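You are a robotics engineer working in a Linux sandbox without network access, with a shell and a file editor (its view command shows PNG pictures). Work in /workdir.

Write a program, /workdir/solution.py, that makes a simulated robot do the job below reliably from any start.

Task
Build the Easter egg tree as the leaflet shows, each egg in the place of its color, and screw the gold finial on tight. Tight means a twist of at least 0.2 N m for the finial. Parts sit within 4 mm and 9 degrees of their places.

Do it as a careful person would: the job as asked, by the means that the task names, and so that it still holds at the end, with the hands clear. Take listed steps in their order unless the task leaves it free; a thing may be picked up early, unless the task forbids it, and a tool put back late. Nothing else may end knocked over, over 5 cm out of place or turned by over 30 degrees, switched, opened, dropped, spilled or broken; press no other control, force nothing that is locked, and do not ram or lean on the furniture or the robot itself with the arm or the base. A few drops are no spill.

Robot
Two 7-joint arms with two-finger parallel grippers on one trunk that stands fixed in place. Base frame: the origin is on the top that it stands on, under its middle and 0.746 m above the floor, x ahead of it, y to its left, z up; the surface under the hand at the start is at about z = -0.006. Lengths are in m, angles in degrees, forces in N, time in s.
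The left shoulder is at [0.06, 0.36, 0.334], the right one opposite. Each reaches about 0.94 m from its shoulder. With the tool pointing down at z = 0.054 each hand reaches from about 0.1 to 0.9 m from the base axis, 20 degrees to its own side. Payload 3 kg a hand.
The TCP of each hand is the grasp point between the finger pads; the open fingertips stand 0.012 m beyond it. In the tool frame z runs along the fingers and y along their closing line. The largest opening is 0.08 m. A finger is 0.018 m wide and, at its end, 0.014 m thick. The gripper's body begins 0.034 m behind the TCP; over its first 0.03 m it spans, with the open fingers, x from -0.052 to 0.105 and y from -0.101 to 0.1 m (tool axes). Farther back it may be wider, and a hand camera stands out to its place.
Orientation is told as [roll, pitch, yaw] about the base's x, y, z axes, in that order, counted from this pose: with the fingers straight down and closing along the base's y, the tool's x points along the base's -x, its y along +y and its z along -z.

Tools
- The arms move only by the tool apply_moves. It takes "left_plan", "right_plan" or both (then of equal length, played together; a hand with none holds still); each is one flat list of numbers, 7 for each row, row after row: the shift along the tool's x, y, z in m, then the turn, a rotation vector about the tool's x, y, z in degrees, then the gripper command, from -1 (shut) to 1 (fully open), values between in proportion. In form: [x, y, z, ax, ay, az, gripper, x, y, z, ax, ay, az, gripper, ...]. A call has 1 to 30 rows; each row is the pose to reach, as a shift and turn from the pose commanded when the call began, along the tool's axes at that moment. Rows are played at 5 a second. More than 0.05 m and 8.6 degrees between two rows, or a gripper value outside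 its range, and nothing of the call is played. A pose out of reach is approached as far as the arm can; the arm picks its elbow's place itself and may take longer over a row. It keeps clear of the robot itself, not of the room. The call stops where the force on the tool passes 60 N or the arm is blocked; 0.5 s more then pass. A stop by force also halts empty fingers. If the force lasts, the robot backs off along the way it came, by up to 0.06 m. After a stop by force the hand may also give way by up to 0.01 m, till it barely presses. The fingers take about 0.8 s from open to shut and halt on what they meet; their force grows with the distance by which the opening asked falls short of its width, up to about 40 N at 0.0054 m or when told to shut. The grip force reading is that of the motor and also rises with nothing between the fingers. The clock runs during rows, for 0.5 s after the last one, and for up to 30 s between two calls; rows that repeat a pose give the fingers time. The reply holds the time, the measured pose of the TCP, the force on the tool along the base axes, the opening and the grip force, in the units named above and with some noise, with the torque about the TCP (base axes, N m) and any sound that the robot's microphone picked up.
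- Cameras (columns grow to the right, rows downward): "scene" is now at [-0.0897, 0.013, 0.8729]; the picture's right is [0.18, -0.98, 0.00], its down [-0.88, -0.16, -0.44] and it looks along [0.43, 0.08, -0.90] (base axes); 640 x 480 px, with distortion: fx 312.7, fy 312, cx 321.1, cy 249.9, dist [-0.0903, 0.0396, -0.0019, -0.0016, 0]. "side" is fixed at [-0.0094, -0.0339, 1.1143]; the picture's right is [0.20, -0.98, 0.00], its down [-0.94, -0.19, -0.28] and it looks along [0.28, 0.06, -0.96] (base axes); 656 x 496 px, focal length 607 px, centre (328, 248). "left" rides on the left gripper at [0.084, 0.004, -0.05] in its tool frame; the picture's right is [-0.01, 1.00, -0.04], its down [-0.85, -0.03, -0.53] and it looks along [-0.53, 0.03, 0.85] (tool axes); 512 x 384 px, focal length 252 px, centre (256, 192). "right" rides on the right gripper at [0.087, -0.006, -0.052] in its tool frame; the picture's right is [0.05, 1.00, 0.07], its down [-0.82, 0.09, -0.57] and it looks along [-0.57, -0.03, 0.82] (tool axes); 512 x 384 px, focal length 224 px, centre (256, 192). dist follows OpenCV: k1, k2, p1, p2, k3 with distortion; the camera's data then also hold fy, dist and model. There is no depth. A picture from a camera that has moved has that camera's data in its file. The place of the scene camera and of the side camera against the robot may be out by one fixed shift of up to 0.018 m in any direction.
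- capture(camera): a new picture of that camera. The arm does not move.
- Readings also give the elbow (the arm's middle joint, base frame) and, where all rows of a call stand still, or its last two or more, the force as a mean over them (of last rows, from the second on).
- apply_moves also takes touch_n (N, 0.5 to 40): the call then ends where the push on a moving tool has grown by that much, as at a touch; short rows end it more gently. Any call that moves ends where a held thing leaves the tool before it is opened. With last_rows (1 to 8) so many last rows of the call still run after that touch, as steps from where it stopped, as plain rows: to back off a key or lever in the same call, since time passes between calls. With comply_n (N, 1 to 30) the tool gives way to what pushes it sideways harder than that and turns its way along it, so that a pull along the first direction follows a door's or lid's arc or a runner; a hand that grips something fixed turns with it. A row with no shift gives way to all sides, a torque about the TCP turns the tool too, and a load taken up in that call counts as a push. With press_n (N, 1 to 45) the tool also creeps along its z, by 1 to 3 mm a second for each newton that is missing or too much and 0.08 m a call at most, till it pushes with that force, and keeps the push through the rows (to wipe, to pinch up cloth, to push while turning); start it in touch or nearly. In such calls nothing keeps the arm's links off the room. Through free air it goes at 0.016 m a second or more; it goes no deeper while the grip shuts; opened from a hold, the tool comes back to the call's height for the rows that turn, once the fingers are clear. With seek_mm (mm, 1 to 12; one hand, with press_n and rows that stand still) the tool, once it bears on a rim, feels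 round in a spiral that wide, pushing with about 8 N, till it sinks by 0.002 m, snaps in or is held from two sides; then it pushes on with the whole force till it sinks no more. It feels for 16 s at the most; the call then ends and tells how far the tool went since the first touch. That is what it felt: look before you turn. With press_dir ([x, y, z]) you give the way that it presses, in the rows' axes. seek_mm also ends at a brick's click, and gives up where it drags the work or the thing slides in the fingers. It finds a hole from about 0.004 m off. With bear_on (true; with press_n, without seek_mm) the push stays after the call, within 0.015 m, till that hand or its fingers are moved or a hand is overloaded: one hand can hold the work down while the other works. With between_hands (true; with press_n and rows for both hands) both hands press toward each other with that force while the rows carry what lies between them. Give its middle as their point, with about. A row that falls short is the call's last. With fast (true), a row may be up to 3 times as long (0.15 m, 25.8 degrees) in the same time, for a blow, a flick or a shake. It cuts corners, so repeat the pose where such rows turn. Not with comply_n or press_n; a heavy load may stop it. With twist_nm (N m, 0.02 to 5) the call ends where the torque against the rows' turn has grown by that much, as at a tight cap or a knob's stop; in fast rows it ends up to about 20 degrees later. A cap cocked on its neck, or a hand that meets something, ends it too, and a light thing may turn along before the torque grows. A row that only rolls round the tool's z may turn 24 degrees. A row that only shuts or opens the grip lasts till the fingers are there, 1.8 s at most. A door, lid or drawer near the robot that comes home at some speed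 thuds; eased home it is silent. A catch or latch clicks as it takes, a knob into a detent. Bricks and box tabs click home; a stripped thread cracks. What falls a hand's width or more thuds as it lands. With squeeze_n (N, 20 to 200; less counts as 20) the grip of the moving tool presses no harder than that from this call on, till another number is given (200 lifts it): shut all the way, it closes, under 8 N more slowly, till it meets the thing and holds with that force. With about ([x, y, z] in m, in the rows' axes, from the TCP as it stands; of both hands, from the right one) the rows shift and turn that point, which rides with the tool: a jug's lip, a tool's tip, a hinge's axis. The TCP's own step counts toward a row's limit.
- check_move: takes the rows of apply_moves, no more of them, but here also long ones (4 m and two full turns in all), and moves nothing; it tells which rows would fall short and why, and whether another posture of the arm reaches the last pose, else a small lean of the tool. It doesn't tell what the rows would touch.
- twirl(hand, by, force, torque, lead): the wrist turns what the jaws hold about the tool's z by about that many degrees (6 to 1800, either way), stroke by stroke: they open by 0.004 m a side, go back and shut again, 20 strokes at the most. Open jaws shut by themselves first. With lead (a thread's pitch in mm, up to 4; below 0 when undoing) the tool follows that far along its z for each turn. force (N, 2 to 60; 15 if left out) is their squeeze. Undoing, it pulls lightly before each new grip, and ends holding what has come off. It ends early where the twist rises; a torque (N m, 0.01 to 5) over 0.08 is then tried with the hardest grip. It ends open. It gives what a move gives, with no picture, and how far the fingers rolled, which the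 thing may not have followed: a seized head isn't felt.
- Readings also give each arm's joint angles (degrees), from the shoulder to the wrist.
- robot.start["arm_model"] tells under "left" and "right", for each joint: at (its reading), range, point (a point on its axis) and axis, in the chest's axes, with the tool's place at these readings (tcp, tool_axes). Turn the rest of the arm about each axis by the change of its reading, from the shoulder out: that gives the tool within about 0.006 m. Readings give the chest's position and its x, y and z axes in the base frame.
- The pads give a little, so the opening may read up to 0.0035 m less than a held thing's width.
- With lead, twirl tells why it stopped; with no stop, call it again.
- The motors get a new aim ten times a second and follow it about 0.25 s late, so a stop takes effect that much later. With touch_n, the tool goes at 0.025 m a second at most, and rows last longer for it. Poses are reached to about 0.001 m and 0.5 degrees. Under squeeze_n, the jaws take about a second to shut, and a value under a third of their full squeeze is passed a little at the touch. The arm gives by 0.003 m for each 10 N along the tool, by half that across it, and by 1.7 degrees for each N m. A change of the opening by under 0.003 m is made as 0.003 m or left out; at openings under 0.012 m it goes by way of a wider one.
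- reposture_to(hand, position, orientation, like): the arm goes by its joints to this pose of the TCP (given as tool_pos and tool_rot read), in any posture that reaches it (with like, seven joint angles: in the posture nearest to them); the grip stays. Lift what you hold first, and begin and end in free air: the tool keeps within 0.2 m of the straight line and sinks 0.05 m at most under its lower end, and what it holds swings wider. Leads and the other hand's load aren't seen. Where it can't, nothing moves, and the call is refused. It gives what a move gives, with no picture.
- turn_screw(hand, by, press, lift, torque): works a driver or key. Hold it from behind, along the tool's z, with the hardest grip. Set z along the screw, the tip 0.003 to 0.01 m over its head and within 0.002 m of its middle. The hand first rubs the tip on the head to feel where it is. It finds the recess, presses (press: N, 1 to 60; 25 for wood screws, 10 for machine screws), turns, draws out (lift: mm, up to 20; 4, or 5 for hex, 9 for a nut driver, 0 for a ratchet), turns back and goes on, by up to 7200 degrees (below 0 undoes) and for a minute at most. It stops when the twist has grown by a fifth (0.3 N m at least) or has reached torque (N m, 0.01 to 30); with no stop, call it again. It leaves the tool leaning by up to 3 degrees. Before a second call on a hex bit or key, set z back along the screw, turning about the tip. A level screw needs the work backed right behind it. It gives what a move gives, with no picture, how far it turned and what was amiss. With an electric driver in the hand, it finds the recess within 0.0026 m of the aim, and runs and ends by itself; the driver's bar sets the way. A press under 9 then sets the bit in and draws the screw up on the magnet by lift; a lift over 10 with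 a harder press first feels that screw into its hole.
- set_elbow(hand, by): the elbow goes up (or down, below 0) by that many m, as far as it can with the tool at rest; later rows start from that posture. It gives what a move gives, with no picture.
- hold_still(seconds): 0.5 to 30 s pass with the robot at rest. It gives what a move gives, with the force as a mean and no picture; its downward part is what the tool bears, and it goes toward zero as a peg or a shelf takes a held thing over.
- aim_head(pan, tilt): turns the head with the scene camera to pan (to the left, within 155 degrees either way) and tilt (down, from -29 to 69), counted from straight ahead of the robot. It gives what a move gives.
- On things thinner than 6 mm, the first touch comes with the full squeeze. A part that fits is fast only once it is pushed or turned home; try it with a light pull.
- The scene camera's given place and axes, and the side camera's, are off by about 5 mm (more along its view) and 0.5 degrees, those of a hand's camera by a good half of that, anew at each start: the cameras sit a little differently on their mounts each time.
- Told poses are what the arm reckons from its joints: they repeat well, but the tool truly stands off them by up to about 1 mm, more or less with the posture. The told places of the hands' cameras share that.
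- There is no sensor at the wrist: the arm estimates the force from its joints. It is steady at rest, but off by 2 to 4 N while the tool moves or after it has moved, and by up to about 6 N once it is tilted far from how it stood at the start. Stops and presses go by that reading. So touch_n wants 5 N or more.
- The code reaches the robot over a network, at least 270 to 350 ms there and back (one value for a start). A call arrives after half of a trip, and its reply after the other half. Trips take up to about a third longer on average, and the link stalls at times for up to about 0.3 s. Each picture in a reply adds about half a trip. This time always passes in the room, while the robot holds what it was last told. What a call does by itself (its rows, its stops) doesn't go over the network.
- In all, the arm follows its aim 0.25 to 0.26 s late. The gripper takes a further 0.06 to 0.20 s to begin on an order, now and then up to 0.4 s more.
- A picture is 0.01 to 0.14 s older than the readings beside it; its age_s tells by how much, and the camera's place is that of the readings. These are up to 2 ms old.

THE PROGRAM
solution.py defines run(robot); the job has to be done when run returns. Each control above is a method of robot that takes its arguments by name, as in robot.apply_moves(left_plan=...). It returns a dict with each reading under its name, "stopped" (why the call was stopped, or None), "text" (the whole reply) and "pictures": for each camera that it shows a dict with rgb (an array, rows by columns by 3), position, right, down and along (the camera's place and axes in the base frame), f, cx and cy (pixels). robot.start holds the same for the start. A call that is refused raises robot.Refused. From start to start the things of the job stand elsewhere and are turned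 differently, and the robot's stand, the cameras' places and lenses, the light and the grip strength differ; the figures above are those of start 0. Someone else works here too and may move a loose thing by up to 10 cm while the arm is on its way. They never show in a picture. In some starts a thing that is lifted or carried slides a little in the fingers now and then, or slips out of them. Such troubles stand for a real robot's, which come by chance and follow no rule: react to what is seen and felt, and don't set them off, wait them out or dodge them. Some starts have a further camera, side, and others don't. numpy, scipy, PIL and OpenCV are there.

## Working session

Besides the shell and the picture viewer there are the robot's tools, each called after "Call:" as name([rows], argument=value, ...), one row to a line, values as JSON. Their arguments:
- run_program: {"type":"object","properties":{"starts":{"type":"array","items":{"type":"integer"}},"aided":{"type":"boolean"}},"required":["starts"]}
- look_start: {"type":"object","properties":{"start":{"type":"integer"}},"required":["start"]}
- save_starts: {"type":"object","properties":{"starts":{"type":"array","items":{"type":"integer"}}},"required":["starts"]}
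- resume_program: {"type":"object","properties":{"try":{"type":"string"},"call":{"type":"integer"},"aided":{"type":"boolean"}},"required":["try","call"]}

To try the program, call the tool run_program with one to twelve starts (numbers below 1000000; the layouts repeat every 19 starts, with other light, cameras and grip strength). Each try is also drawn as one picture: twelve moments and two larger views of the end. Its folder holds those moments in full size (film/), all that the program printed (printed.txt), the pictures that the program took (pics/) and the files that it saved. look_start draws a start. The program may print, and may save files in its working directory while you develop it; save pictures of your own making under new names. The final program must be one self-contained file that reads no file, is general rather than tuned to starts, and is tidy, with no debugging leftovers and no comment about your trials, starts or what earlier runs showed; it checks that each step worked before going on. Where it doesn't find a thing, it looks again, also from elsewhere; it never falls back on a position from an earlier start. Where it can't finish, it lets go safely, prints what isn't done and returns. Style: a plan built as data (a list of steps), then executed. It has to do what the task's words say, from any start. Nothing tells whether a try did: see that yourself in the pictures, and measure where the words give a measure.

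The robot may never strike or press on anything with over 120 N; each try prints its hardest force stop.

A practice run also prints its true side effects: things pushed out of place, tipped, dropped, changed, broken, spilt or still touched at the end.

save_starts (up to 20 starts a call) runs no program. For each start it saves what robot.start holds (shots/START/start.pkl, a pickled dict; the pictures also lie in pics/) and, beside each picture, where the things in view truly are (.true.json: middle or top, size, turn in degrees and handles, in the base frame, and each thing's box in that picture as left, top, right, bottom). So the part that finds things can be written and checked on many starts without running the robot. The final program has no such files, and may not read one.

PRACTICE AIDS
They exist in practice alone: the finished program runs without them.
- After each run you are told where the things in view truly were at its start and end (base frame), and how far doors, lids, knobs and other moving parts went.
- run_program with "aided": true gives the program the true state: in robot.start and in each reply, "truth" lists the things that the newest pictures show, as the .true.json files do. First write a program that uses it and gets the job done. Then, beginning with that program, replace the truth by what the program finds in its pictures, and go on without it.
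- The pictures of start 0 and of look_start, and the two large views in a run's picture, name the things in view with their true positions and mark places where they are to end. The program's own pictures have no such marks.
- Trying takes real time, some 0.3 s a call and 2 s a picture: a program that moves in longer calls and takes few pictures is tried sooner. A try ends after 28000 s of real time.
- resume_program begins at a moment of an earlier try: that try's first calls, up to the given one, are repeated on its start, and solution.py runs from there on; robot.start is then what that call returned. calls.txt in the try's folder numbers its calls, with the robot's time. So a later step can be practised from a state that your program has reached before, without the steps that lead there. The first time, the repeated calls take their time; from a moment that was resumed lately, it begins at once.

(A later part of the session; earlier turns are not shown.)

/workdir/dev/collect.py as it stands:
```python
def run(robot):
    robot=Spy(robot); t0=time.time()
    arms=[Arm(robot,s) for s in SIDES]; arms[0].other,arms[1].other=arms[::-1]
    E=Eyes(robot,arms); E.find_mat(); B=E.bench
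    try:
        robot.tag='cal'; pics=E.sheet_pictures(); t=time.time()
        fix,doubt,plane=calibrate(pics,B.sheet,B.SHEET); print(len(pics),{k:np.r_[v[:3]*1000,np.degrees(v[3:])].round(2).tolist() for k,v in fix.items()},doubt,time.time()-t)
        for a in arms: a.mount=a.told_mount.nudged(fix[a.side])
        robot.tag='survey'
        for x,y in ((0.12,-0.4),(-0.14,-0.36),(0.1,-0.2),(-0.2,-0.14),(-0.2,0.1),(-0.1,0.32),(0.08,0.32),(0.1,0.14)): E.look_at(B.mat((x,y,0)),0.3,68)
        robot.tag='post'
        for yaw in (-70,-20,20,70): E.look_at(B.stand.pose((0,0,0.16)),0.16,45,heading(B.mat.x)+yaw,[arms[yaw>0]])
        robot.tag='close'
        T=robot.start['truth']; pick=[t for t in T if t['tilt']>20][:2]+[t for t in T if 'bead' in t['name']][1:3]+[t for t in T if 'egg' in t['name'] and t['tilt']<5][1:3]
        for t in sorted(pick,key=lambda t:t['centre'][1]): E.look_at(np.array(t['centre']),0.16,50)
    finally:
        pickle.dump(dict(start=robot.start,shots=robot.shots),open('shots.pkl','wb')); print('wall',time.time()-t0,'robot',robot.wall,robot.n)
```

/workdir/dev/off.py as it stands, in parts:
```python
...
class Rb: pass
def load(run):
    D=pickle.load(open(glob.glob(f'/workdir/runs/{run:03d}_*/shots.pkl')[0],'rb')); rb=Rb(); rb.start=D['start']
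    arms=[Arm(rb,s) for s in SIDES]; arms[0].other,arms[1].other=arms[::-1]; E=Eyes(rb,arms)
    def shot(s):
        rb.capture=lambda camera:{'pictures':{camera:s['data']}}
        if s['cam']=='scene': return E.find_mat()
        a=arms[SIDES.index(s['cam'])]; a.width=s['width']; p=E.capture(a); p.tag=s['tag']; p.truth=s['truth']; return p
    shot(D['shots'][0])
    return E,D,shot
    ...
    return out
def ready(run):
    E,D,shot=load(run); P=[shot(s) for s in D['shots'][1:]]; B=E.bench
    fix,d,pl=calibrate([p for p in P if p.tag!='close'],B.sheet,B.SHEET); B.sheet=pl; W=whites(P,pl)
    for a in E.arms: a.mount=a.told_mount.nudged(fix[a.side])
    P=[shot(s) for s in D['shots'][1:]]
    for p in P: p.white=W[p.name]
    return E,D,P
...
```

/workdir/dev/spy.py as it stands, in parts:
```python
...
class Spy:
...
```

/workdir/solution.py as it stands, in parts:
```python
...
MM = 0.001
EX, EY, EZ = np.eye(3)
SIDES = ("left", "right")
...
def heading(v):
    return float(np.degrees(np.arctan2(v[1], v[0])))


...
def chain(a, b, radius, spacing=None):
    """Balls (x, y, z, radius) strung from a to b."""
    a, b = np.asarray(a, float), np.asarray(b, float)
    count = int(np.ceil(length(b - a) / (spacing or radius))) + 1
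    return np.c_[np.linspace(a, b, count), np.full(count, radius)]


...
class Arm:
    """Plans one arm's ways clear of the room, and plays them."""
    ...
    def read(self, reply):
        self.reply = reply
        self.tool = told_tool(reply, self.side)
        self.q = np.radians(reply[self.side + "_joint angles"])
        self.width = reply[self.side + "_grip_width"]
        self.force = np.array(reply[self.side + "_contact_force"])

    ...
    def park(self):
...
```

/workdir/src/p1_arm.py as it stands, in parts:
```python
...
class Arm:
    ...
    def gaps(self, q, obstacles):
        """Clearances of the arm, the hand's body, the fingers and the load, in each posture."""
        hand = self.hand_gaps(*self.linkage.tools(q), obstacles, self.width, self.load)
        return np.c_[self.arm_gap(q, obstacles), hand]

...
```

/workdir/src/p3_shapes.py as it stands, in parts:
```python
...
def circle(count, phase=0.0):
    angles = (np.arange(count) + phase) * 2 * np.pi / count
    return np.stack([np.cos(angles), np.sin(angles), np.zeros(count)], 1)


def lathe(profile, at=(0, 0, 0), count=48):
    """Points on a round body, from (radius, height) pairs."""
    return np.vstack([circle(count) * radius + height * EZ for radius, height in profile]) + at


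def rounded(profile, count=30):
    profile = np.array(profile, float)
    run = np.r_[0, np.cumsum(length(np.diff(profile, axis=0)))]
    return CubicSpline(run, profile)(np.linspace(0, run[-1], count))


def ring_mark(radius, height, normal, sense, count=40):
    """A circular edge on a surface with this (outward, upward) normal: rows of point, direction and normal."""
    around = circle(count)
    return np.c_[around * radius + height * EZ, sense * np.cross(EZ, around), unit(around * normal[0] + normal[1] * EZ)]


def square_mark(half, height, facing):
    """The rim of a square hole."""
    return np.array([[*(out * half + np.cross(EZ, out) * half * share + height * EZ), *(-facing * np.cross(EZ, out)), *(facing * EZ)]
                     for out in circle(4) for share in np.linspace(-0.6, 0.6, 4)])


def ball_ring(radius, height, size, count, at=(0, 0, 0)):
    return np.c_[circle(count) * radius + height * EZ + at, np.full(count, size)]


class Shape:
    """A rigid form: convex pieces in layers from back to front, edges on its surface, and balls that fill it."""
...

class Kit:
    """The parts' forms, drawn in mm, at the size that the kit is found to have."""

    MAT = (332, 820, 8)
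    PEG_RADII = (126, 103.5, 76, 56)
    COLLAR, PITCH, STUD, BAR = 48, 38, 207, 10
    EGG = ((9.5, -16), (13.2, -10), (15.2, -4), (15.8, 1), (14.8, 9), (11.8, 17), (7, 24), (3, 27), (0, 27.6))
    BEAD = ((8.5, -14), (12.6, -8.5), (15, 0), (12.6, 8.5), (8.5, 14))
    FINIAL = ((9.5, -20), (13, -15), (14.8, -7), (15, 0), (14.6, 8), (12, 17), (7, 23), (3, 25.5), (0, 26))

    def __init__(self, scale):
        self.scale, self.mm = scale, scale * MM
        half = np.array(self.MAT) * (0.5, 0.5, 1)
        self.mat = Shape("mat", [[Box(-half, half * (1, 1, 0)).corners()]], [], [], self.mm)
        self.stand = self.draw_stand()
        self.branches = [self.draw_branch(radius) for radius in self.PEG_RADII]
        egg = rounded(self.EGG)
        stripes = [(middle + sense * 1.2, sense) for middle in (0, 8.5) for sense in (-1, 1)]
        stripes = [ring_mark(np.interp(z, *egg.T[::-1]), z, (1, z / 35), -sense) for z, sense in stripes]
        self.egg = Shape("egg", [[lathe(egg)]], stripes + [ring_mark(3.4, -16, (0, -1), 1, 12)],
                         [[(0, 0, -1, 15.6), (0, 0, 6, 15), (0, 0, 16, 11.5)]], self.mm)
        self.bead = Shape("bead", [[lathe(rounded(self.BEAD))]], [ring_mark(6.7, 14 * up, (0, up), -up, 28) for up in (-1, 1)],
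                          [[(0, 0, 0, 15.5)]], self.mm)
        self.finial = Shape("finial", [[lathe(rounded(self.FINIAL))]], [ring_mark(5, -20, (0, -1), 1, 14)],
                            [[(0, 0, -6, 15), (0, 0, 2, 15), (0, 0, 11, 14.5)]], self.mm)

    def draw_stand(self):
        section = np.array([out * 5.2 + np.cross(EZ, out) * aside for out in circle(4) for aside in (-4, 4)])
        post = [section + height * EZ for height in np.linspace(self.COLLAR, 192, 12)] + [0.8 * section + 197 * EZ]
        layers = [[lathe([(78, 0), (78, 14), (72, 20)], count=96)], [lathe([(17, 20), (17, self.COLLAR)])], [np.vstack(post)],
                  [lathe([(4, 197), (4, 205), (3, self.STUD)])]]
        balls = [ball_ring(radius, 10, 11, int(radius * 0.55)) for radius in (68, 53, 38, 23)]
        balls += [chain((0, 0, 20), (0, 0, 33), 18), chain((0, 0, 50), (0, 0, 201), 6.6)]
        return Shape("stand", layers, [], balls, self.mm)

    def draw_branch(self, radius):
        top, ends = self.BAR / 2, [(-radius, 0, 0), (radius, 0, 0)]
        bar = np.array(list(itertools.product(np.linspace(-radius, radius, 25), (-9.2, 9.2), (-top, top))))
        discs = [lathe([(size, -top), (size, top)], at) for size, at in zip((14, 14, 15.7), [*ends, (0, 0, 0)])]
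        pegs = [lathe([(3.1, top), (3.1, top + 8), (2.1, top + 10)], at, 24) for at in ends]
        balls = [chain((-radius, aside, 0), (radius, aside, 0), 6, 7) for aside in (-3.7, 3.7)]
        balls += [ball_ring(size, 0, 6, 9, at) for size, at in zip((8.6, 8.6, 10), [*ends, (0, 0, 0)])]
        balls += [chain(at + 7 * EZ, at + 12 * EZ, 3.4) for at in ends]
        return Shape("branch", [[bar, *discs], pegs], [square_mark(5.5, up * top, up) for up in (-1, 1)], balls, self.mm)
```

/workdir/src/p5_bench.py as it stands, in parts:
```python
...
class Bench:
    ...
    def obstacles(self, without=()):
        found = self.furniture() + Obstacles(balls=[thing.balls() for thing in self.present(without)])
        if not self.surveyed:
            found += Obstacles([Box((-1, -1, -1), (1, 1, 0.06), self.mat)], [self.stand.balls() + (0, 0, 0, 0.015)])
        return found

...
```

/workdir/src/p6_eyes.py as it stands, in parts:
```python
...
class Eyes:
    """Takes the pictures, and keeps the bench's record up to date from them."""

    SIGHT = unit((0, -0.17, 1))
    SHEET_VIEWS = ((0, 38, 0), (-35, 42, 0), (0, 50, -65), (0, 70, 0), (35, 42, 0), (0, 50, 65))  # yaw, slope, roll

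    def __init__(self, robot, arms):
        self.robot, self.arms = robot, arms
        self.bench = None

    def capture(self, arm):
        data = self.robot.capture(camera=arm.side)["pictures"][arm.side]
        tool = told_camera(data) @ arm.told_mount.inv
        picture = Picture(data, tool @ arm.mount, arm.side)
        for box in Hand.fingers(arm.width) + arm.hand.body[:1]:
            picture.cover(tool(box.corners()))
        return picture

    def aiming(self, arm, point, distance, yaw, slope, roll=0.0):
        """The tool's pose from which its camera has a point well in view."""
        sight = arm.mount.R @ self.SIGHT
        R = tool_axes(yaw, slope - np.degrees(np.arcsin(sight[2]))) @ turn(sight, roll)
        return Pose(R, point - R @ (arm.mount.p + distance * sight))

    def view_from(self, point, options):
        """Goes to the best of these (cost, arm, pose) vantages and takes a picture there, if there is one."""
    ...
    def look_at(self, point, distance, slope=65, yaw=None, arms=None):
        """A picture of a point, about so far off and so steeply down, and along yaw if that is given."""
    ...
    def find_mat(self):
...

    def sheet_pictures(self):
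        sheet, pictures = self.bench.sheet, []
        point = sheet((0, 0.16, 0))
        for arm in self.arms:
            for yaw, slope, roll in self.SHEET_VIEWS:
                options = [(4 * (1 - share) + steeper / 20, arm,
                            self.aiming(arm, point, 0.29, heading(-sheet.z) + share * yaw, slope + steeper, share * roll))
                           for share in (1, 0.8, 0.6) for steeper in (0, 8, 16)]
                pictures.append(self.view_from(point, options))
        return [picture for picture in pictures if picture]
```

```bash
cd /workdir && python - <<'E'
s=open('src/p3_shapes.py').read()
i=s.index('class Kit:')
s=s[:i]+'''class Kit:
    """The parts' forms, drawn in mm, at the size that the kit is found to have."""

    MAT = (331.5, 822.4, 8)
    PEG_RADII = (126.7, 103.9, 76.55, 56.25)
    COLLAR, PITCH, POST, STUD, BAR, PEG = 48, 38, 198, 208, 10, 10
    EGG = ((10.3, -16), (13.9, -10), (15.6, -4), (15.9, 2), (15.2, 9), (12.4, 17), (8.7, 23), (3.5, 27.4), (0, 28.6))
    BEAD = ((9.3, -14), (13.5, -8), (15.3, 0), (13.5, 8), (9.3, 14))
    FINIAL = ((15, 8.3), (14, 15), (10.6, 21), (6.5, 25), (0, 28.5))

    def __init__(self, scale):
        self.scale, self.mm = scale, scale * MM
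        corner = np.array(self.MAT[:2]) / 2
        sheet = [(x, y, 0) for x in np.linspace(-1, 1, 15) * corner[0] for y in np.linspace(-1, 1, 35) * corner[1]]
        self.mat = Shape("mat", [[np.array(sheet)]], [], [], self.mm)
        self.stand = self.draw_stand()
        self.branches = [self.draw_branch(radius) for radius in self.PEG_RADII]
        egg = rounded(self.EGG)
        stripes = [ring_mark(np.interp(z, *egg.T[::-1]), z, (1, z / 35), sense)
                   for z, sense in ((-1, 1), (1.8, -1), (7, 1), (9.8, -1))]
        self.egg = Shape("egg", [[lathe(egg)]], stripes + [ring_mark(3.3, -16, (0, -1), 1, 12)],
                         [[(0, 0, -1, 15.6), (0, 0, 6, 15.3), (0, 0, 16, 12.3)]], self.mm)
        self.bead = Shape("bead", [[lathe(rounded(self.BEAD))]], [ring_mark(6.55, 14 * up, (0, up), -up, 28) for up in (-1, 1)],
                          [[(0, 0, 0, 15.5)]], self.mm)
        self.finial = Shape("finial", [[lathe([(12.1, -18), (15, -14), *rounded(self.FINIAL, 18)])]],
                            [ring_mark(4.9, -18, (0, -1), 1, 14)], [[(0, 0, -5, 15.5), (0, 0, 4, 15), (0, 0, 12, 14.8)]], self.mm)

    def draw_stand(self):
        section = np.array([out * 4.95 + np.cross(EZ, out) * aside for out in circle(4) for aside in (-4, 4)])
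        post = [section + height * EZ for height in np.linspace(self.COLLAR, self.POST - 4, 12)]
        layers = [[lathe([(78.1, 0), (78.1, 15.5), (70.9, 23.4)], count=96)], [lathe([(16.8, 34), (16.8, self.COLLAR)])],
                  [np.vstack(post + [0.78 * section + self.POST * EZ])],
                  [lathe([(3.85, self.POST), (3.85, self.STUD - 1.2), (2.85, self.STUD)])]]
        balls = [ball_ring(radius, height, 12, int(radius * 0.55)) for radius, height in ((67, 11), (53, 15), (38, 18), (23, 21))]
        balls += [chain((0, 0, 20), (0, 0, 33), 18), chain((0, 0, 50), (0, 0, 202), 6.6)]
        return Shape("stand", layers, [], balls, self.mm)

    def draw_branch(self, radius):
        top, ends = self.BAR / 2, [(-radius, 0, 0), (radius, 0, 0)]
        bar = np.array(list(itertools.product(np.linspace(-radius, radius, 25), (-9.1, 9.1), (-top, top))))
        discs = [lathe([(size, -top), (size, top)], at) for size, at in zip((14.1, 14.1, 16.1), [*ends, (0, 0, 0)])]
        pegs = [lathe([(3, top), (3, top + self.PEG - 1.5), (2.1, top + self.PEG)], at, 24) for at in ends]
        balls = [chain((-radius, aside, 0), (radius, aside, 0), 6, 7) for aside in (-3.7, 3.7)]
        balls += [ball_ring(size, 0, 6, 9, at) for size, at in zip((8.6, 8.6, 10), [*ends, (0, 0, 0)])]
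        balls += [chain(at + 7 * EZ, at + 12 * EZ, 3.4) for at in ends]
        return Shape("branch", [[bar, *discs], pegs], [square_mark(5.4, up * top, up) for up in (-1, 1)], balls, self.mm)
'''
open('src/p3_shapes.py','w').write(s)

s=open('src/p6_eyes.py').read()
s=s.replace('''    SHEET_VIEWS = ((0, 38, 0), (-35, 42, 0), (0, 50, -65), (0, 70, 0), (35, 42, 0), (0, 50, 65))  # yaw, slope, roll
''','''    SHEET_VIEWS = (  # the point on the sheet, distance, yaw, slope, roll
        ((-0.06, 0.17), 0.24, -35, 42, 0), ((0, 0.16), 0.34, 0, 50, -65), ((0.1, 0.08), 0.19, 10, 50, 0),
        ((0.04, 0.19), 0.2, 35, 35, 0), ((0, 0.16), 0.3, 0, 50, 65))
''')
i=s.index('    def sheet_pictures')
s=s[:i]+'''    def sheet_pictures(self, arm):
        sheet, pictures = self.bench.sheet, []
        for at, distance, yaw, slope, roll in self.SHEET_VIEWS:
            point = sheet((*at, 0))
            options = [(4 * (1 - share) + steeper / 20 + farther * 15, arm,
                        self.aiming(arm, point, distance + farther, heading(-sheet.z) + share * yaw, slope + steeper, share * roll))
                       for share in (1, 0.8, 0.6) for steeper in (0, 8, 16) for farther in (0, 0.04, 0.08)]
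            pictures.append(self.view_from(point, options))
        return [picture for picture in pictures if picture]
'''
open('src/p6_eyes.py','w').write(s)
open('dev/collect.py','w').write('''def run(robot):
    robot=Spy(robot); t0=time.time()
    arms=[Arm(robot,s) for s in SIDES]; arms[0].other,arms[1].other=arms[::-1]
    E=Eyes(robot,arms); E.find_mat(); B=E.bench
    try:
        for arm,sg in ((arms[1],-1),(arms[0],1)):
            robot.tag='survey'
            for x,y in ((-0.22,0.1),(-0.16,0.27),(-0.12,0.42),(0.12,0.42),(0.14,0.25),(0.08,0.12)): E.look_at(B.mat((x,sg*y,0)),0.3,70,arms=[arm])
            robot.tag='cal'; pics=E.sheet_pictures(arm)
            robot.tag='post'
            for yaw in (20,70): E.look_at(B.stand.pose((0,0,0.16)),0.16,45,heading(B.mat.x)-sg*yaw,[arm])
        robot.tag='close'
        T=robot.start['truth']; pick=[t for t in T if t['tilt']>3][:3]+[t for t in T if 'bead' in t['name']][1:3]+[t for t in T if 'egg' in t['name'] and t['tilt']<5][1:3]
        for t in sorted(pick,key=lambda t:-t['centre'][1]): E.look_at(np.array(t['centre']),0.16,50)
        for a in arms: a.park()
        robot.tag='scene'; robot.capture(camera='scene')
    finally:
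        pickle.dump(dict(start=robot.start,shots=robot.shots),open('shots.pkl','wb')); print('wall',time.time()-t0,'robot',robot.wall,robot.n)
''')
E
cat src/p*.py dev/spy.py dev/collect.py > solution.py
```

```text
(no output)
```

Call:
run_program(starts=[1,2], aided=true)

```text
start 1: the program ran to its end; ended at 126 s after 69 calls; force stops 0; side effects: none; picture: runs/018_start1/film.png
truly, at the start (base frame, m): longest branch middle [0.417, 0.273, 0.02], turned 79.0 degrees; spacer bead middle [0.23, -0.021, 0.012], turned -44.0 degrees; pink peg egg middle [0.399, -0.274, 0.02], turned 70.0 degrees; blue peg egg middle [0.349, -0.149, 0.02], turned -6.0 degrees; long branch middle [0.536, 0.258, 0.02], turned 84.0 degrees; spacer bead middle [0.277, 0.33, 0.012], turned 0.0 degrees; yellow peg egg middle [0.317, -0.196, 0.02], turned 153.0 degrees; green peg egg middle [0.569, -0.247, 0.006], turned -118.0 degrees; short branch middle [0.344, 0.281, 0.02], turned 87.0 degrees; spacer bead middle [0.221, 0.176, 0.005], turned 105.0 degrees; blue peg egg middle [0.508, -0.384, 0.012], turned -27.0 degrees; pink peg egg middle [0.448, -0.362, 0.012], turned -31.0 degrees; shortest branch middle [0.471, 0.261, 0.02], turned 82.0 degrees; spacer bead middle [0.485, -0.068, 0.012], turned -145.0 degrees; green peg egg middle [0.382, -0.21, 0.02], turned 105.0 degrees; yellow peg egg middle [0.272, 0.232, 0.02], turned 168.0 degrees
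truly, at the end (base frame, m): longest branch middle [0.417, 0.273, 0.02], turned 79.0 degrees; spacer bead middle [0.23, -0.021, 0.012], turned -44.0 degrees; pink peg egg middle [0.399, -0.274, 0.02], turned 70.0 degrees; blue peg egg middle [0.349, -0.149, 0.02], turned -6.0 degrees; long branch middle [0.536, 0.258, 0.02], turned 84.0 degrees; spacer bead middle [0.277, 0.33, 0.012], turned 0.0 degrees; yellow peg egg middle [0.317, -0.196, 0.02], turned 153.0 degrees; green peg egg middle [0.569, -0.247, 0.006], turned -118.0 degrees; short branch middle [0.344, 0.281, 0.02], turned 87.0 degrees; spacer bead middle [0.221, 0.176, 0.005], turned 105.0 degrees; blue peg egg middle [0.508, -0.384, 0.012], turned -27.0 degrees; pink peg egg middle [0.448, -0.362, 0.012], turned -31.0 degrees; shortest branch middle [0.471, 0.261, 0.02], turned 82.0 degrees; spacer bead middle [0.485, -0.068, 0.012], turned -145.0 degrees; green peg egg middle [0.382, -0.21, 0.02], turned 105.0 degrees; yellow peg egg middle [0.272, 0.232, 0.02], turned 168.0 degrees
wall 87.02287244796753 robot 75.20484805107117 69

start 2: the program ran to its end; ended at 130 s after 73 calls; force stops 0; side effects: none; picture: runs/018_start2/film.png
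truly, at the start (base frame, m): longest branch middle [0.344, 0.278, 0.028], turned 89.0 degrees; spacer bead middle [0.169, 0.05, 0.013], turned -135.0 degrees; pink peg egg middle [0.347, -0.322, 0.028], turned 0.0 degrees; blue peg egg middle [0.206, 0.274, 0.028], turned 28.0 degrees; long branch middle [0.445, 0.265, 0.028], turned -93.0 degrees; spacer bead middle [0.098, -0.032, 0.013], turned 113.0 degrees; yellow peg egg middle [0.397, -0.209, 0.028], turned 44.0 degrees; green peg egg middle [0.325, -0.183, 0.028], turned -86.0 degrees; short branch middle [0.28, 0.286, 0.028], turned 90.0 degrees; spacer bead middle [0.482, -0.093, 0.021], turned -142.0 degrees; blue peg egg middle [0.35, -0.117, 0.028], turned -147.0 degrees; pink peg egg middle [0.565, -0.243, 0.014], turned -30.0 degrees; shortest branch middle [0.395, 0.267, 0.028], turned 93.0 degrees; spacer bead middle [0.38, -0.284, 0.021], turned -35.0 degrees; green peg egg middle [0.232, -0.176, 0.028], turned -148.0 degrees; yellow peg egg middle [0.445, -0.369, 0.02], turned -143.0 degrees
truly, at the end (base frame, m): longest branch middle [0.344, 0.278, 0.028], turned 89.0 degrees; spacer bead middle [0.169, 0.05, 0.013], turned -135.0 degrees; pink peg egg middle [0.347, -0.322, 0.028], turned 0.0 degrees; blue peg egg middle [0.206, 0.274, 0.028], turned 28.0 degrees; long branch middle [0.445, 0.265, 0.028], turned -93.0 degrees; spacer bead middle [0.098, -0.032, 0.013], turned 113.0 degrees; yellow peg egg middle [0.397, -0.209, 0.028], turned 44.0 degrees; green peg egg middle [0.325, -0.183, 0.028], turned -86.0 degrees; short branch middle [0.28, 0.286, 0.028], turned 90.0 degrees; spacer bead middle [0.482, -0.093, 0.021], turned -142.0 degrees; blue peg egg middle [0.35, -0.117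, 0.028], turned -147.0 degrees; pink peg egg middle [0.565, -0.243, 0.014], turned -30.0 degrees; shortest branch middle [0.395, 0.267, 0.028], turned 93.0 degrees; spacer bead middle [0.38, -0.284, 0.021], turned -35.0 degrees; green peg egg middle [0.232, -0.176, 0.028], turned -148.0 degrees; yellow peg egg middle [0.445, -0.369, 0.02], turned -143.0 degrees
wall 91.0363359451294 robot 79.84934139251709 73
```

Call:
run_program(starts=[3,4,5,6,7,8], aided=true)

```text
start 3: the program ran to its end; ended at 119 s after 69 calls; force stops 0; side effects: none; picture: runs/019_start3/film.png
truly, at the start (base frame, m): longest branch middle [0.429, 0.289, 0.027], turned 75.0 degrees; spacer bead middle [0.421, -0.205, 0.019], turned 145.0 degrees; pink peg egg middle [0.504, -0.196, 0.027], turned -92.0 degrees; blue peg egg middle [0.349, -0.159, 0.027], turned 17.0 degrees; long branch middle [0.545, 0.292, 0.027], turned 83.0 degrees; spacer bead middle [0.489, -0.339, 0.019], turned -13.0 degrees; yellow peg egg middle [0.381, -0.056, 0.027], turned 126.0 degrees; green peg egg middle [0.253, -0.121, 0.027], turned -148.0 degrees; short branch middle [0.358, 0.289, 0.027], turned 73.0 degrees; spacer bead middle [0.211, 0.069, 0.011], turned 167.0 degrees; blue peg egg middle [0.474, -0.12, 0.027], turned -49.0 degrees; pink peg egg middle [0.454, -0.238, 0.027], turned -154.0 degrees; shortest branch middle [0.491, 0.279, 0.027], turned -97.0 degrees; spacer bead middle [0.23, -0.002, 0.019], turned 69.0 degrees; green peg egg middle [0.336, -0.326, 0.027], turned -170.0 degrees; yellow peg egg middle [0.262, 0.233, 0.027], turned 87.0 degrees
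truly, at the end (base frame, m): longest branch middle [0.429, 0.289, 0.027], turned 75.0 degrees; spacer bead middle [0.421, -0.205, 0.019], turned 145.0 degrees; pink peg egg middle [0.504, -0.196, 0.027], turned -92.0 degrees; blue peg egg middle [0.349, -0.159, 0.027], turned 17.0 degrees; long branch middle [0.545, 0.292, 0.027], turned 83.0 degrees; spacer bead middle [0.489, -0.339, 0.019], turned -13.0 degrees; yellow peg egg middle [0.381, -0.056, 0.027], turned 126.0 degrees; green peg egg middle [0.253, -0.121, 0.027], turned -148.0 degrees; short branch middle [0.358, 0.289, 0.027], turned 73.0 degrees; spacer bead middle [0.211, 0.069, 0.011], turned 167.0 degrees; blue peg egg middle [0.474, -0.12, 0.027], turned -49.0 degrees; pink peg egg middle [0.454, -0.238, 0.027], turned -154.0 degrees; shortest branch middle [0.491, 0.279, 0.027], turned -97.0 degrees; spacer bead middle [0.23, -0.002, 0.019], turned 69.0 degrees; green peg egg middle [0.336, -0.326, 0.027], turned -170.0 degrees; yellow peg egg middle [0.262, 0.233, 0.027], turned 87.0 degrees
Looking from elsewhere: no clear way for the right arm
Looking from elsewhere: no clear way for the right arm
Looking from elsewhere: no clear way for the right arm
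wall 95.44222474098206 robot 74.17060804367065 69

start 4: the program ran to its end; ended at 150 s after 77 calls; force stops 0; side effects: none; picture: runs/019_start4/film.png
truly, at the start (base frame, m): longest branch middle [0.361, 0.321, 0.024], turned 112.0 degrees; spacer bead middle [0.232, 0.234, 0.016], turned -31.0 degrees; pink peg egg middle [0.41, -0.121, 0.024], turned 6.0 degrees; blue peg egg middle [0.558, -0.265, 0.024], turned 77.0 degrees; long branch middle [0.455, 0.331, 0.024], turned 103.0 degrees; spacer bead middle [0.457, 0.008, 0.016], turned -102.0 degrees; yellow peg egg middle [0.479, -0.098, 0.024], turned 71.0 degrees; green peg egg middle [0.329, 0.185, 0.024], turned 128.0 degrees; short branch middle [0.277, 0.318, 0.024], turned -82.0 degrees; spacer bead middle [0.19, 0.303, 0.016], turned 27.0 degrees; blue peg egg middle [0.598, -0.129, 0.009], turned 70.0 degrees; pink peg egg middle [0.327, -0.086, 0.024], turned 31.0 degrees; shortest branch middle [0.409, 0.335, 0.024], turned -77.0 degrees; spacer bead middle [0.368, -0.368, 0.008], turned -63.0 degrees; green peg egg middle [0.404, -0.187, 0.024], turned 58.0 degrees; yellow peg egg middle [0.484, -0.317, 0.016], turned 86.0 degrees
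truly, at the end (base frame, m): longest branch middle [0.361, 0.321, 0.024], turned 112.0 degrees; spacer bead middle [0.232, 0.234, 0.016], turned -31.0 degrees; pink peg egg middle [0.41, -0.121, 0.024], turned 6.0 degrees; blue peg egg middle [0.558, -0.265, 0.024], turned 77.0 degrees; long branch middle [0.455, 0.331, 0.024], turned 103.0 degrees; spacer bead middle [0.457, 0.008, 0.016], turned -102.0 degrees; yellow peg egg middle [0.479, -0.098, 0.024], turned 71.0 degrees; green peg egg middle [0.329, 0.185, 0.024], turned 128.0 degrees; short branch middle [0.277, 0.318, 0.024], turned -82.0 degrees; spacer bead middle [0.19, 0.303, 0.016], turned 27.0 degrees; blue peg egg middle [0.598, -0.129, 0.009], turned 70.0 degrees; pink peg egg middle [0.327, -0.086, 0.024], turned 31.0 degrees; shortest branch middle [0.409, 0.335, 0.024], turned -77.0 degrees; spacer bead middle [0.368, -0.368, 0.008], turned -63.0 degrees; green peg egg middle [0.404, -0.187, 0.024], turned 58.0 degrees; yellow peg egg middle [0.484, -0.317, 0.016], turned 86.0 degrees
wall 105.90912818908691 robot 89.79366898536682 77

start 5: the program ran to its end; ended at 139 s after 75 calls; force stops 0; side effects: none; picture: runs/019_start5/film.png
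truly, at the start (base frame, m): longest branch middle [0.315, 0.296, 0.024], turned 96.0 degrees; spacer bead middle [0.143, 0.107, 0.009], turned 116.0 degrees; pink peg egg middle [0.489, -0.319, 0.016], turned 13.0 degrees; blue peg egg middle [0.553, -0.302, 0.016], turned -48.0 degrees; long branch middle [0.429, 0.318, 0.024], turned 93.0 degrees; spacer bead middle [0.372, -0.245, 0.016], turned -97.0 degrees; yellow peg egg middle [0.371, -0.158, 0.024], turned -66.0 degrees; green peg egg middle [0.589, -0.152, 0.01], turned 93.0 degrees; short branch middle [0.265, 0.302, 0.024], turned 93.0 degrees; spacer bead middle [0.187, -0.091, 0.009], turned -156.0 degrees; blue peg egg middle [0.479, -0.006, 0.024], turned 126.0 degrees; pink peg egg middle [0.212, 0.206, 0.024], turned 140.0 degrees; shortest branch middle [0.371, 0.303, 0.024], turned 107.0 degrees; spacer bead middle [0.49, 0.05, 0.016], turned -150.0 degrees; green peg egg middle [0.17, 0.288, 0.024], turned 34.0 degrees; yellow peg egg middle [0.457, -0.181, 0.024], turned 23.0 degrees
truly, at the end (base frame, m): longest branch middle [0.315, 0.296, 0.024], turned 96.0 degrees; spacer bead middle [0.143, 0.107, 0.009], turned 116.0 degrees; pink peg egg middle [0.489, -0.319, 0.016], turned 13.0 degrees; blue peg egg middle [0.553, -0.302, 0.016], turned -48.0 degrees; long branch middle [0.429, 0.318, 0.024], turned 93.0 degrees; spacer bead middle [0.372, -0.245, 0.016], turned -97.0 degrees; yellow peg egg middle [0.371, -0.158, 0.024], turned -66.0 degrees; green peg egg middle [0.589, -0.152, 0.01], turned 93.0 degrees; short branch middle [0.265, 0.302, 0.024], turned 93.0 degrees; spacer bead middle [0.187, -0.091, 0.009], turned -156.0 degrees; blue peg egg middle [0.479, -0.006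, 0.024], turned 126.0 degrees; pink peg egg middle [0.212, 0.206, 0.024], turned 140.0 degrees; shortest branch middle [0.371, 0.303, 0.024], turned 107.0 degrees; spacer bead middle [0.49, 0.05, 0.016], turned -150.0 degrees; green peg egg middle [0.17, 0.288, 0.024], turned 34.0 degrees; yellow peg egg middle [0.457, -0.181, 0.024], turned 23.0 degrees
wall 101.94341921806335 robot 85.46225166320801 75

start 6: the program ran to its end; ended at 127 s after 78 calls; force stops 0; side effects: none; picture: runs/019_start6/film.png
truly, at the start (base frame, m): longest branch middle [0.327, 0.301, 0.027], turned 98.0 degrees; spacer bead middle [0.491, -0.166, 0.019], turned -145.0 degrees; pink peg egg middle [0.437, -0.236, 0.027], turned -34.0 degrees; blue peg egg middle [0.352, -0.361, 0.013], turned 157.0 degrees; long branch middle [0.431, 0.317, 0.027], turned 94.0 degrees; spacer bead middle [0.198, 0.197, 0.019], turned -60.0 degrees; yellow peg egg middle [0.526, -0.035, 0.016], turned 38.0 degrees; green peg egg middle [0.573, -0.24, 0.013], turned 76.0 degrees; short branch middle [0.248, 0.294, 0.027], turned 86.0 degrees; spacer bead middle [0.523, -0.3, 0.019], turned 35.0 degrees; blue peg egg middle [0.315, -0.071, 0.027], turned 175.0 degrees; pink peg egg middle [0.205, 0.29, 0.027], turned 96.0 degrees; shortest branch middle [0.377, 0.292, 0.027], turned 93.0 degrees; spacer bead middle [0.205, -0.143, 0.019], turned 161.0 degrees; green peg egg middle [0.293, -0.154, 0.027], turned 21.0 degrees; yellow peg egg middle [0.35, -0.141, 0.027], turned 173.0 degrees
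truly, at the end (base frame, m): longest branch middle [0.327, 0.301, 0.027], turned 98.0 degrees; spacer bead middle [0.491, -0.166, 0.019], turned -145.0 degrees; pink peg egg middle [0.437, -0.236, 0.027], turned -34.0 degrees; blue peg egg middle [0.352, -0.361, 0.013], turned 157.0 degrees; long branch middle [0.431, 0.317, 0.027], turned 94.0 degrees; spacer bead middle [0.198, 0.197, 0.019], turned -60.0 degrees; yellow peg egg middle [0.526, -0.035, 0.016], turned 38.0 degrees; green peg egg middle [0.573, -0.24, 0.013], turned 76.0 degrees; short branch middle [0.248, 0.294, 0.027], turned 86.0 degrees; spacer bead middle [0.523, -0.3, 0.019], turned 35.0 degrees; blue peg egg middle [0.315, -0.071, 0.027], turned 175.0 degrees; pink peg egg middle [0.205, 0.29, 0.027], turned 96.0 degrees; shortest branch middle [0.377, 0.292, 0.027], turned 93.0 degrees; spacer bead middle [0.205, -0.143, 0.019], turned 161.0 degrees; green peg egg middle [0.293, -0.154, 0.027], turned 21.0 degrees; yellow peg egg middle [0.35, -0.141, 0.027], turned 173.0 degrees
wall 97.33931851387024 robot 78.72711396217346 78

start 7: the program ran to its end; ended at 119 s after 50 calls; force stops 0; side effects: none; picture: runs/019_start7/film.png
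truly, at the start (base frame, m): longest branch middle [0.361, 0.234, 0.024], turned 88.0 degrees; spacer bead middle [0.168, 0.045, 0.008], turned 69.0 degrees; pink peg egg middle [0.403, -0.26, 0.023], turned 175.0 degrees; blue peg egg middle [0.364, -0.431, 0.016], turned 125.0 degrees; long branch middle [0.472, 0.226, 0.024], turned 103.0 degrees; spacer bead middle [0.209, -0.156, 0.016], turned 91.0 degrees; yellow peg egg middle [0.334, -0.263, 0.023], turned -133.0 degrees; green peg egg middle [0.469, -0.43, 0.016], turned -2.0 degrees; short branch middle [0.277, 0.227, 0.02], turned -67.0 degrees; spacer bead middle [0.267, -0.121, 0.016], turned -73.0 degrees; blue peg egg middle [0.22, 0.139, 0.024], turned -104.0 degrees; pink peg egg middle [0.426, -0.372, 0.024], turned -126.0 degrees; shortest branch middle [0.412, 0.218, 0.024], turned 86.0 degrees; spacer bead middle [0.348, -0.123, 0.016], turned 38.0 degrees; green peg egg middle [0.355, -0.315, 0.023], turned -6.0 degrees; yellow peg egg middle [0.344, -0.204, 0.023], turned 55.0 degrees
truly, at the end (base frame, m): longest branch middle [0.361, 0.234, 0.024], turned 88.0 degrees; spacer bead middle [0.168, 0.045, 0.008], turned 69.0 degrees; pink peg egg middle [0.403, -0.26, 0.023], turned 175.0 degrees; blue peg egg middle [0.364, -0.431, 0.016], turned 125.0 degrees; long branch middle [0.472, 0.226, 0.024], turned 103.0 degrees; spacer bead middle [0.209, -0.156, 0.016], turned 91.0 degrees; yellow peg egg middle [0.334, -0.263, 0.023], turned -133.0 degrees; green peg egg middle [0.469, -0.43, 0.016], turned -2.0 degrees; short branch middle [0.277, 0.227, 0.02], turned -67.0 degrees; spacer bead middle [0.267, -0.121, 0.016], turned -73.0 degrees; blue peg egg middle [0.22, 0.139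, 0.024], turned -104.0 degrees; pink peg egg middle [0.426, -0.372, 0.024], turned -126.0 degrees; shortest branch middle [0.412, 0.218, 0.024], turned 86.0 degrees; spacer bead middle [0.348, -0.123, 0.016], turned 38.0 degrees; green peg egg middle [0.355, -0.315, 0.023], turned -6.0 degrees; yellow peg egg middle [0.344, -0.204, 0.023], turned 55.0 degrees
Looking from elsewhere: no clear way for the left arm
Looking from elsewhere: no clear way for the left arm
Looking from elsewhere: no clear way for the left arm
Looking from elsewhere: no clear way for the left arm
Looking from elsewhere: no clear way for the left arm
Looking from elsewhere: no clear way for the left arm
Looking from elsewhere: no clear way for the left arm
Looking from elsewhere: no clear way for the left arm
Looking from elsewhere: no clear way for the left arm
Looking from elsewhere: no clear way for the left arm
Looking from elsewhere: no clear way for the left arm
Looking from elsewhere: no clear way for the left arm
Looking from elsewhere: no clear way for the left arm
Looking from elsewhere: no clear way for the left arm
Looking from elsewhere: no clear way for the left arm
Looking from elsewhere: no clear way for the left arm
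Looking from elsewhere: no clear way for the left arm
Looking from elsewhere: no clear way for the left arm
Looking from elsewhere: no clear way for the left arm
Looking from elsewhere: no clear way for the left arm
Looking from elsewhere: no clear way for the left arm
Looking from elsewhere: no clear way for the left arm
Looking from elsewhere: no clear way for the left arm
Looking from elsewhere: no clear way for the left arm
Looking from elsewhere: no clear way for the left arm
Looking from elsewhere: no clear way for the left arm
Looking from elsewhere: no clear way for the left arm
Looking from elsewhere: no clear way for the left arm
Looking from elsewhere: no clear way for the left arm
Looking from elsewhere: no clear way for the left arm
Looking from elsewhere: no clear way for the left arm
wall 117.20329785346985 robot 65.71786737442017 50

start 8: the program ran to its end; ended at 134 s after 74 calls; force stops 0; side effects: none; picture: runs/019_start8/film.png
truly, at the start (base frame, m): longest branch middle [0.401, 0.266, 0.019], turned 85.0 degrees; spacer bead middle [0.469, -0.051, 0.011], turned 87.0 degrees; pink peg egg middle [0.46, -0.375, 0.011], turned 53.0 degrees; blue peg egg middle [0.24, -0.174, 0.019], turned -73.0 degrees; long branch middle [0.526, 0.263, 0.019], turned 98.0 degrees; spacer bead middle [0.255, 0.318, 0.011], turned 65.0 degrees; yellow peg egg middle [0.51, -0.302, 0.019], turned -41.0 degrees; green peg egg middle [0.398, -0.372, 0.011], turned -170.0 degrees; short branch middle [0.318, 0.279, 0.019], turned -74.0 degrees; spacer bead middle [0.193, 0.117, 0.003], turned -78.0 degrees; blue peg egg middle [0.572, -0.273, 0.005], turned -85.0 degrees; pink peg egg middle [0.426, -0.286, 0.019], turned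 -123.0 degrees; shortest branch middle [0.459, 0.271, 0.019], turned 91.0 degrees; spacer bead middle [0.178, -0.056, 0.003], turned -164.0 degrees; green peg egg middle [0.487, -0.166, 0.019], turned 177.0 degrees; yellow peg egg middle [0.349, -0.278, 0.019], turned -114.0 degrees
truly, at the end (base frame, m): longest branch middle [0.401, 0.266, 0.019], turned 85.0 degrees; spacer bead middle [0.469, -0.051, 0.011], turned 87.0 degrees; pink peg egg middle [0.46, -0.375, 0.011], turned 53.0 degrees; blue peg egg middle [0.24, -0.174, 0.019], turned -73.0 degrees; long branch middle [0.526, 0.263, 0.019], turned 98.0 degrees; spacer bead middle [0.255, 0.318, 0.011], turned 65.0 degrees; yellow peg egg middle [0.51, -0.302, 0.019], turned -41.0 degrees; green peg egg middle [0.398, -0.372, 0.011], turned -170.0 degrees; short branch middle [0.318, 0.279, 0.019], turned -74.0 degrees; spacer bead middle [0.193, 0.117, 0.003], turned -78.0 degrees; blue peg egg middle [0.572, -0.273, 0.005], turned -85.0 degrees; pink peg egg middle [0.426, -0.286, 0.019], turned -123.0 degrees; shortest branch middle [0.459, 0.271, 0.019], turned 91.0 degrees; spacer bead middle [0.178, -0.056, 0.003], turned -164.0 degrees; green peg egg middle [0.487, -0.166, 0.019], turned 177.0 degrees; yellow peg egg middle [0.349, -0.278, 0.019], turned -114.0 degrees
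wall 100.5052387714386 robot 81.95400309562683 74
```

```bash
cd /workdir && cut -c1-200 runs/019_start7/log.txt | tail -28; echo; head -20 runs/019_start3/log.txt | cut -c1-200
```

```text
23 capture left #10
24 64.4 repos l [0.5752, 0.1375, 0.3175] [-0.4, -20.0, 30.1] F [-0.1, 1.3, 0.3] w 0.08 [37, -2, -10, 126, -24, 46, 72] 
25 68.1 repos l [0.538, -0.0608, 0.3456] [23.9, 12.1, -62.2] F [0.6, -0.7, 0.0] w 0.08 [45, 18, 5, 93, -28, 76, -7] 
26 capture left #11
27 70.6 repos l [0.4723, -0.0421, 0.3299] [23.2, -17.8, -47.3] F [0.1, -0.7, 1.1] w 0.08 [45, -1, 4, 126, -35, 44, 28] 
28 72.6 repos l [0.3412, 0.0144, 0.2463] [0.1, -33.4, -25.0] F [2.5, 0.1, 0.1] w 0.08 [25, -18, 23, 160, -46, 8, 68] 
29 capture left #12
30 77.5 repos l [0.3708, 0.0308, 0.2465] [-0.2, -33.2, -75.1] F [0.4, -0.7, 1.5] w 0.08 [54, -15, -4, 157, 58, 15, -80] 
31 capture left #13
32 81.2 repos l [0.2613, 0.0786, 0.223] [5.4, -10.7, -160.8] F [-0.9, -2.1, 0.4] w 0.08 [46, -26, 5, 164, 21, 43, -125] 
33 83.8 repos l [0.2879, 0.1962, 0.1093] [-0.2, -28.4, 120.0] F [-0.1, -1.4, 0.2] w 0.08 [35, -2, 5, 159, -12, 51, -190] 
34 capture left #14
35 87.0 repos l [0.2478, 0.1207, 0.171] [-0.3, -25.3, 109.4] F [0.4, -0.4, -0.3] w 0.08 [43, -12, 12, 156, -5, 60, -192] 
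36 88.8 repos l [0.3096, 0.0387, 0.3307] [-0.3, -21.5, 99.4] F [0.1, 0.1, -1.4] w 0.08 [44, -12, 12, 130, -7, 81, -203] 
37 90.2 repos l [0.2928, -0.0459, 0.2404] [-0.2, -18.1, 89.5] F [-0.1, 0.9, 0.6] w 0.08 [47, 2, 16, 128, -10, 66, -202] 
38 92.0 repos l [0.2596, -0.1271, 0.1103] [0.1, -13.2, 79.9] F [-0.7, 0.2, 1.5] w 0.08 [49, 23, 21, 123, -20, 49, -196] 
39 capture left #15
40 95.2 repos l [0.2037, -0.1645, 0.111] [0.0, -13.4, 100.2] F [1.4, -1.8, -0.6] w 0.08 [43, 29, 33, 117, -21, 54, -171] 
41 capture left #16
42 99.0 repos l [0.3108, -0.0456, 0.233] [-13.5, -4.7, 167.5] F [0.1, -1.4, -0.5] w 0.08 [28, 3, 32, 129, -8, 62, -128] 
43 101.7 repos l [0.4645, 0.114, 0.2963] [-9.8, 8.4, -126.4] F [0.5, 0.4, 0.1] w 0.08 [15, -5, 19, 128, -8, 66, -88] 
44 104.8 repos l [0.435, 0.4123, 0.3342] [-0.2, 0.0, 8.2] F [0.1, -0.3, 1.0] w 0.08 [-8, -30, 0, 148, 0, 62, 0] 
45 110.1 repos r [0.337, -0.2632, 0.1204] [0.0, -17.0, -159.9] F [0.2, -0.7, 0.3] w 0.08 [26, -9, -7, 164, -2, 42, -179] 
46 capture right #17
47 113.0 repos r [0.3654, -0.4349, 0.1134] [0.0, -17.1, 140.0] F [1.0, 0.8, -0.8] w 0.08 [7, -5, -24, 161, 7, 39, -163] 
48 capture right #18
49 118.3 repos r [0.4374, -0.3206, 0.3342] [-0.2, 0.0, 6.1] F [1.0, -1.9, -1.7] w 0.08 [6, -30, 0, 148, 0, 62, 0] 
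50 capture scene #19

1 capture scene #0
2 3.2 repos l [0.4352, 0.4128, 0.3348] [0.0, 0.0, 8.0] F [0.7, -0.6, 0.3] w 0.08 [-8, -30, 0, 148, 0, 62, 0] 
3 5.5 repos r [0.207, 0.0034, 0.2188] [0.0, 17.7, 19.9] F [0.0, 0.8, -0.4] w 0.08 [50, -10, 14, 146, 17, 58, 32] 
4 capture right #1
5 8.3 repos r [0.2782, -0.1253, 0.1997] [0.0, 32.7, 40.1] F [-0.1, 0.3, -2.1] w 0.08 [41, -7, 4, 146, 4, 74, 3] 
6 capture right #2
7 11.4 repos r [0.3194, -0.307, 0.1998] [0.0, 32.7, 20.0] F [-0.4, 0.1, -0.3] w 0.08 [20, -16, -7, 156, -5, 73, -3] 
8 capture right #3
9 19.4 repos r [0.4932, -0.2054, 0.2233] [0.0, 2.8, 0.0] F [-1.2, -0.4, -1.3] w 0.08 [47, -5, -28, 141, -2, 46, 21] 
10 capture right #4
11 22.0 repos r [0.4472, -0.0781, 0.2238] [0.0, 2.4, 40.0] F [-0.2, 1.1, -1.0] w 0.08 [55, -2, -19, 138, -1, 47, -3] 
12 capture right #5
13 25.8 repos r [0.6259, 0.1302, 0.2949] [-0.2, -25.4, -41.8] F [-0.7, 0.4, 1.6] w 0.08 [48, 40, -2, 68, -25, 73, 96] 
14 capture right #6
15 29.4 repos r [0.5599, 0.0993, 0.363] [-28.1, 8.5, 50.2] F [0.1, 1.1, 0.5] w 0.08 [46, 28, 6, 76, -31, 86, 4] 
16 capture right #7
17 33.0 repos r [0.5929, -0.0704, 0.1873] [0.1, -17.4, 3.0] F [-2.3, -0.3, 1.1] w 0.08 [49, 17, -20, 126, -6, 22, 33] 
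18 capture right #8
19 35.3 repos r [0.6207, -0.0438, 0.2796] [-0.1, -32.1, 27.9] F [-0.5, -0.5, -0.3] w 0.08 [45, 10, -15, 127, 6, 11, -2] 
20 capture right #9
```

```bash
cd /workdir && cut -c1-200 runs/019_start7/log.txt | head -23; python - <<'E'
import re
s=open('dev/off.py').read()
s=s.replace("""def load(run):
    D=pickle.load(open(glob.glob(f'/workdir/runs/{run:03d}_*/shots.pkl')[0],'rb'))""","""RUNS={0:17,1:18,2:18,3:19,4:19,5:19,6:19,7:19,8:19}
def load(start,run=None):
    D=pickle.load(open(f'/workdir/runs/{run or RUNS[start]:03d}_start{start}/shots.pkl','rb'))""")
s=s.replace("def ready(run):\n    E,D,shot=load(run); P=[shot(s) for s in D['shots'][1:]]","def ready(start,run=None):\n    E,D,shot=load(start,run); P=[shot(s) for s in D['shots'] if s['cam']!='scene']").replace("    P=[shot(s) for s in D['shots'][1:]]\n","    P=[shot(s) for s in D['shots'] if s['cam']!='scene']\n")
open('dev/off.py','w').write(s)
E
python - <<'E'
from dev.off import *
E,D,shot=load(7); L,R=E.arms; B=E.bench
print(B.mat.p,heading(B.mat.x))
ob=B.obstacles()
for a in E.arms: a.q=a.rest; a.parked=True
print(L.gaps(np.array([L.rest]),ob), R.gaps(np.array([R.rest]),ob))
E
```

```text
1 capture scene #0
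2 31.8 repos r [0.4363, -0.3207, 0.3298] [-0.3, 0.1, 6.2] F [1.9, -0.9, -1.0] w 0.08 [6, -30, 0, 149, 0, 61, 0] 
3 32.8 repos r [0.4371, -0.3204, 0.3345] [-0.2, 0.1, 6.2] F [-0.1, -0.9, -0.3] w 0.08 [6, -30, 0, 148, 0, 62, 0] 
4 35.3 repos l [0.1662, 0.1003, 0.2213] [-0.1, 21.6, -40.0] F [0.4, -1.6, 1.7] w 0.08 [53, -26, 10, 160, 13, 67, 14] 
5 capture left #1
6 38.3 repos l [0.2969, 0.2907, 0.2037] [-0.2, 36.8, -0.1] F [-2.1, -3.6, 1.3] w 0.08 [21, -18, -10, 157, 5, 76, 10] 
7 capture left #2
8 41.6 repos l [0.2939, 0.4369, 0.2209] [-0.2, 22.0, -0.1] F [-1.0, -2.5, 0.4] w 0.08 [38, -51, -54, 162, -37, 83, 19] 
9 capture left #3
10 45.0 repos l [0.4755, 0.4154, 0.2222] [0.1, 6.9, 0.0] F [0.0, -0.5, 0.5] w 0.08 [3, -9, -10, 145, -3, 51, -5] 
11 capture left #4
12 47.5 repos l [0.4799, 0.2443, 0.2228] [0.3, 6.8, 0.0] F [-0.5, 1.1, 1.1] w 0.08 [13, -6, 2, 142, 2, 51, 13] 
13 capture left #5
14 49.9 repos l [0.4086, 0.12, 0.2223] [0.3, 6.8, 0.0] F [0.0, 1.0, -1.4] w 0.08 [28, -9, 6, 145, 6, 49, 29] 
15 capture left #6
16 52.6 repos l [0.5626, 0.0898, 0.2889] [0.0, -21.1, -39.9] F [-0.6, -0.1, -1.4] w 0.08 [27, -1, 1, 134, 10, 27, -20] 
17 capture left #7
18 56.1 repos l [0.4656, 0.047, 0.3434] [-34.5, 8.3, 48.8] F [0.6, 0.1, -0.9] w 0.08 [38, -18, 1, 148, 30, 17, 64] 
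19 capture left #8
20 59.1 repos l [0.5475, -0.1185, 0.1853] [0.0, -5.1, 5.0] F [-0.9, 0.2, -0.1] w 0.08 [25, 33, 23, 97, -21, 50, 63] 
21 capture left #9
22 61.2 repos l [0.5718, -0.0871, 0.2807] [-0.2, -20.1, 30.1] F [0.6, -1.1, -2.5] w 0.08 [44, 23, 2, 97, -24, 57, 88] 
23 capture left #10
[ 0.341 -0.006  0.   ] -4.9999999999949996
[[0.082 0.173 0.262 1.   ]] [[0.032 0.162 0.223 1.   ]]
```

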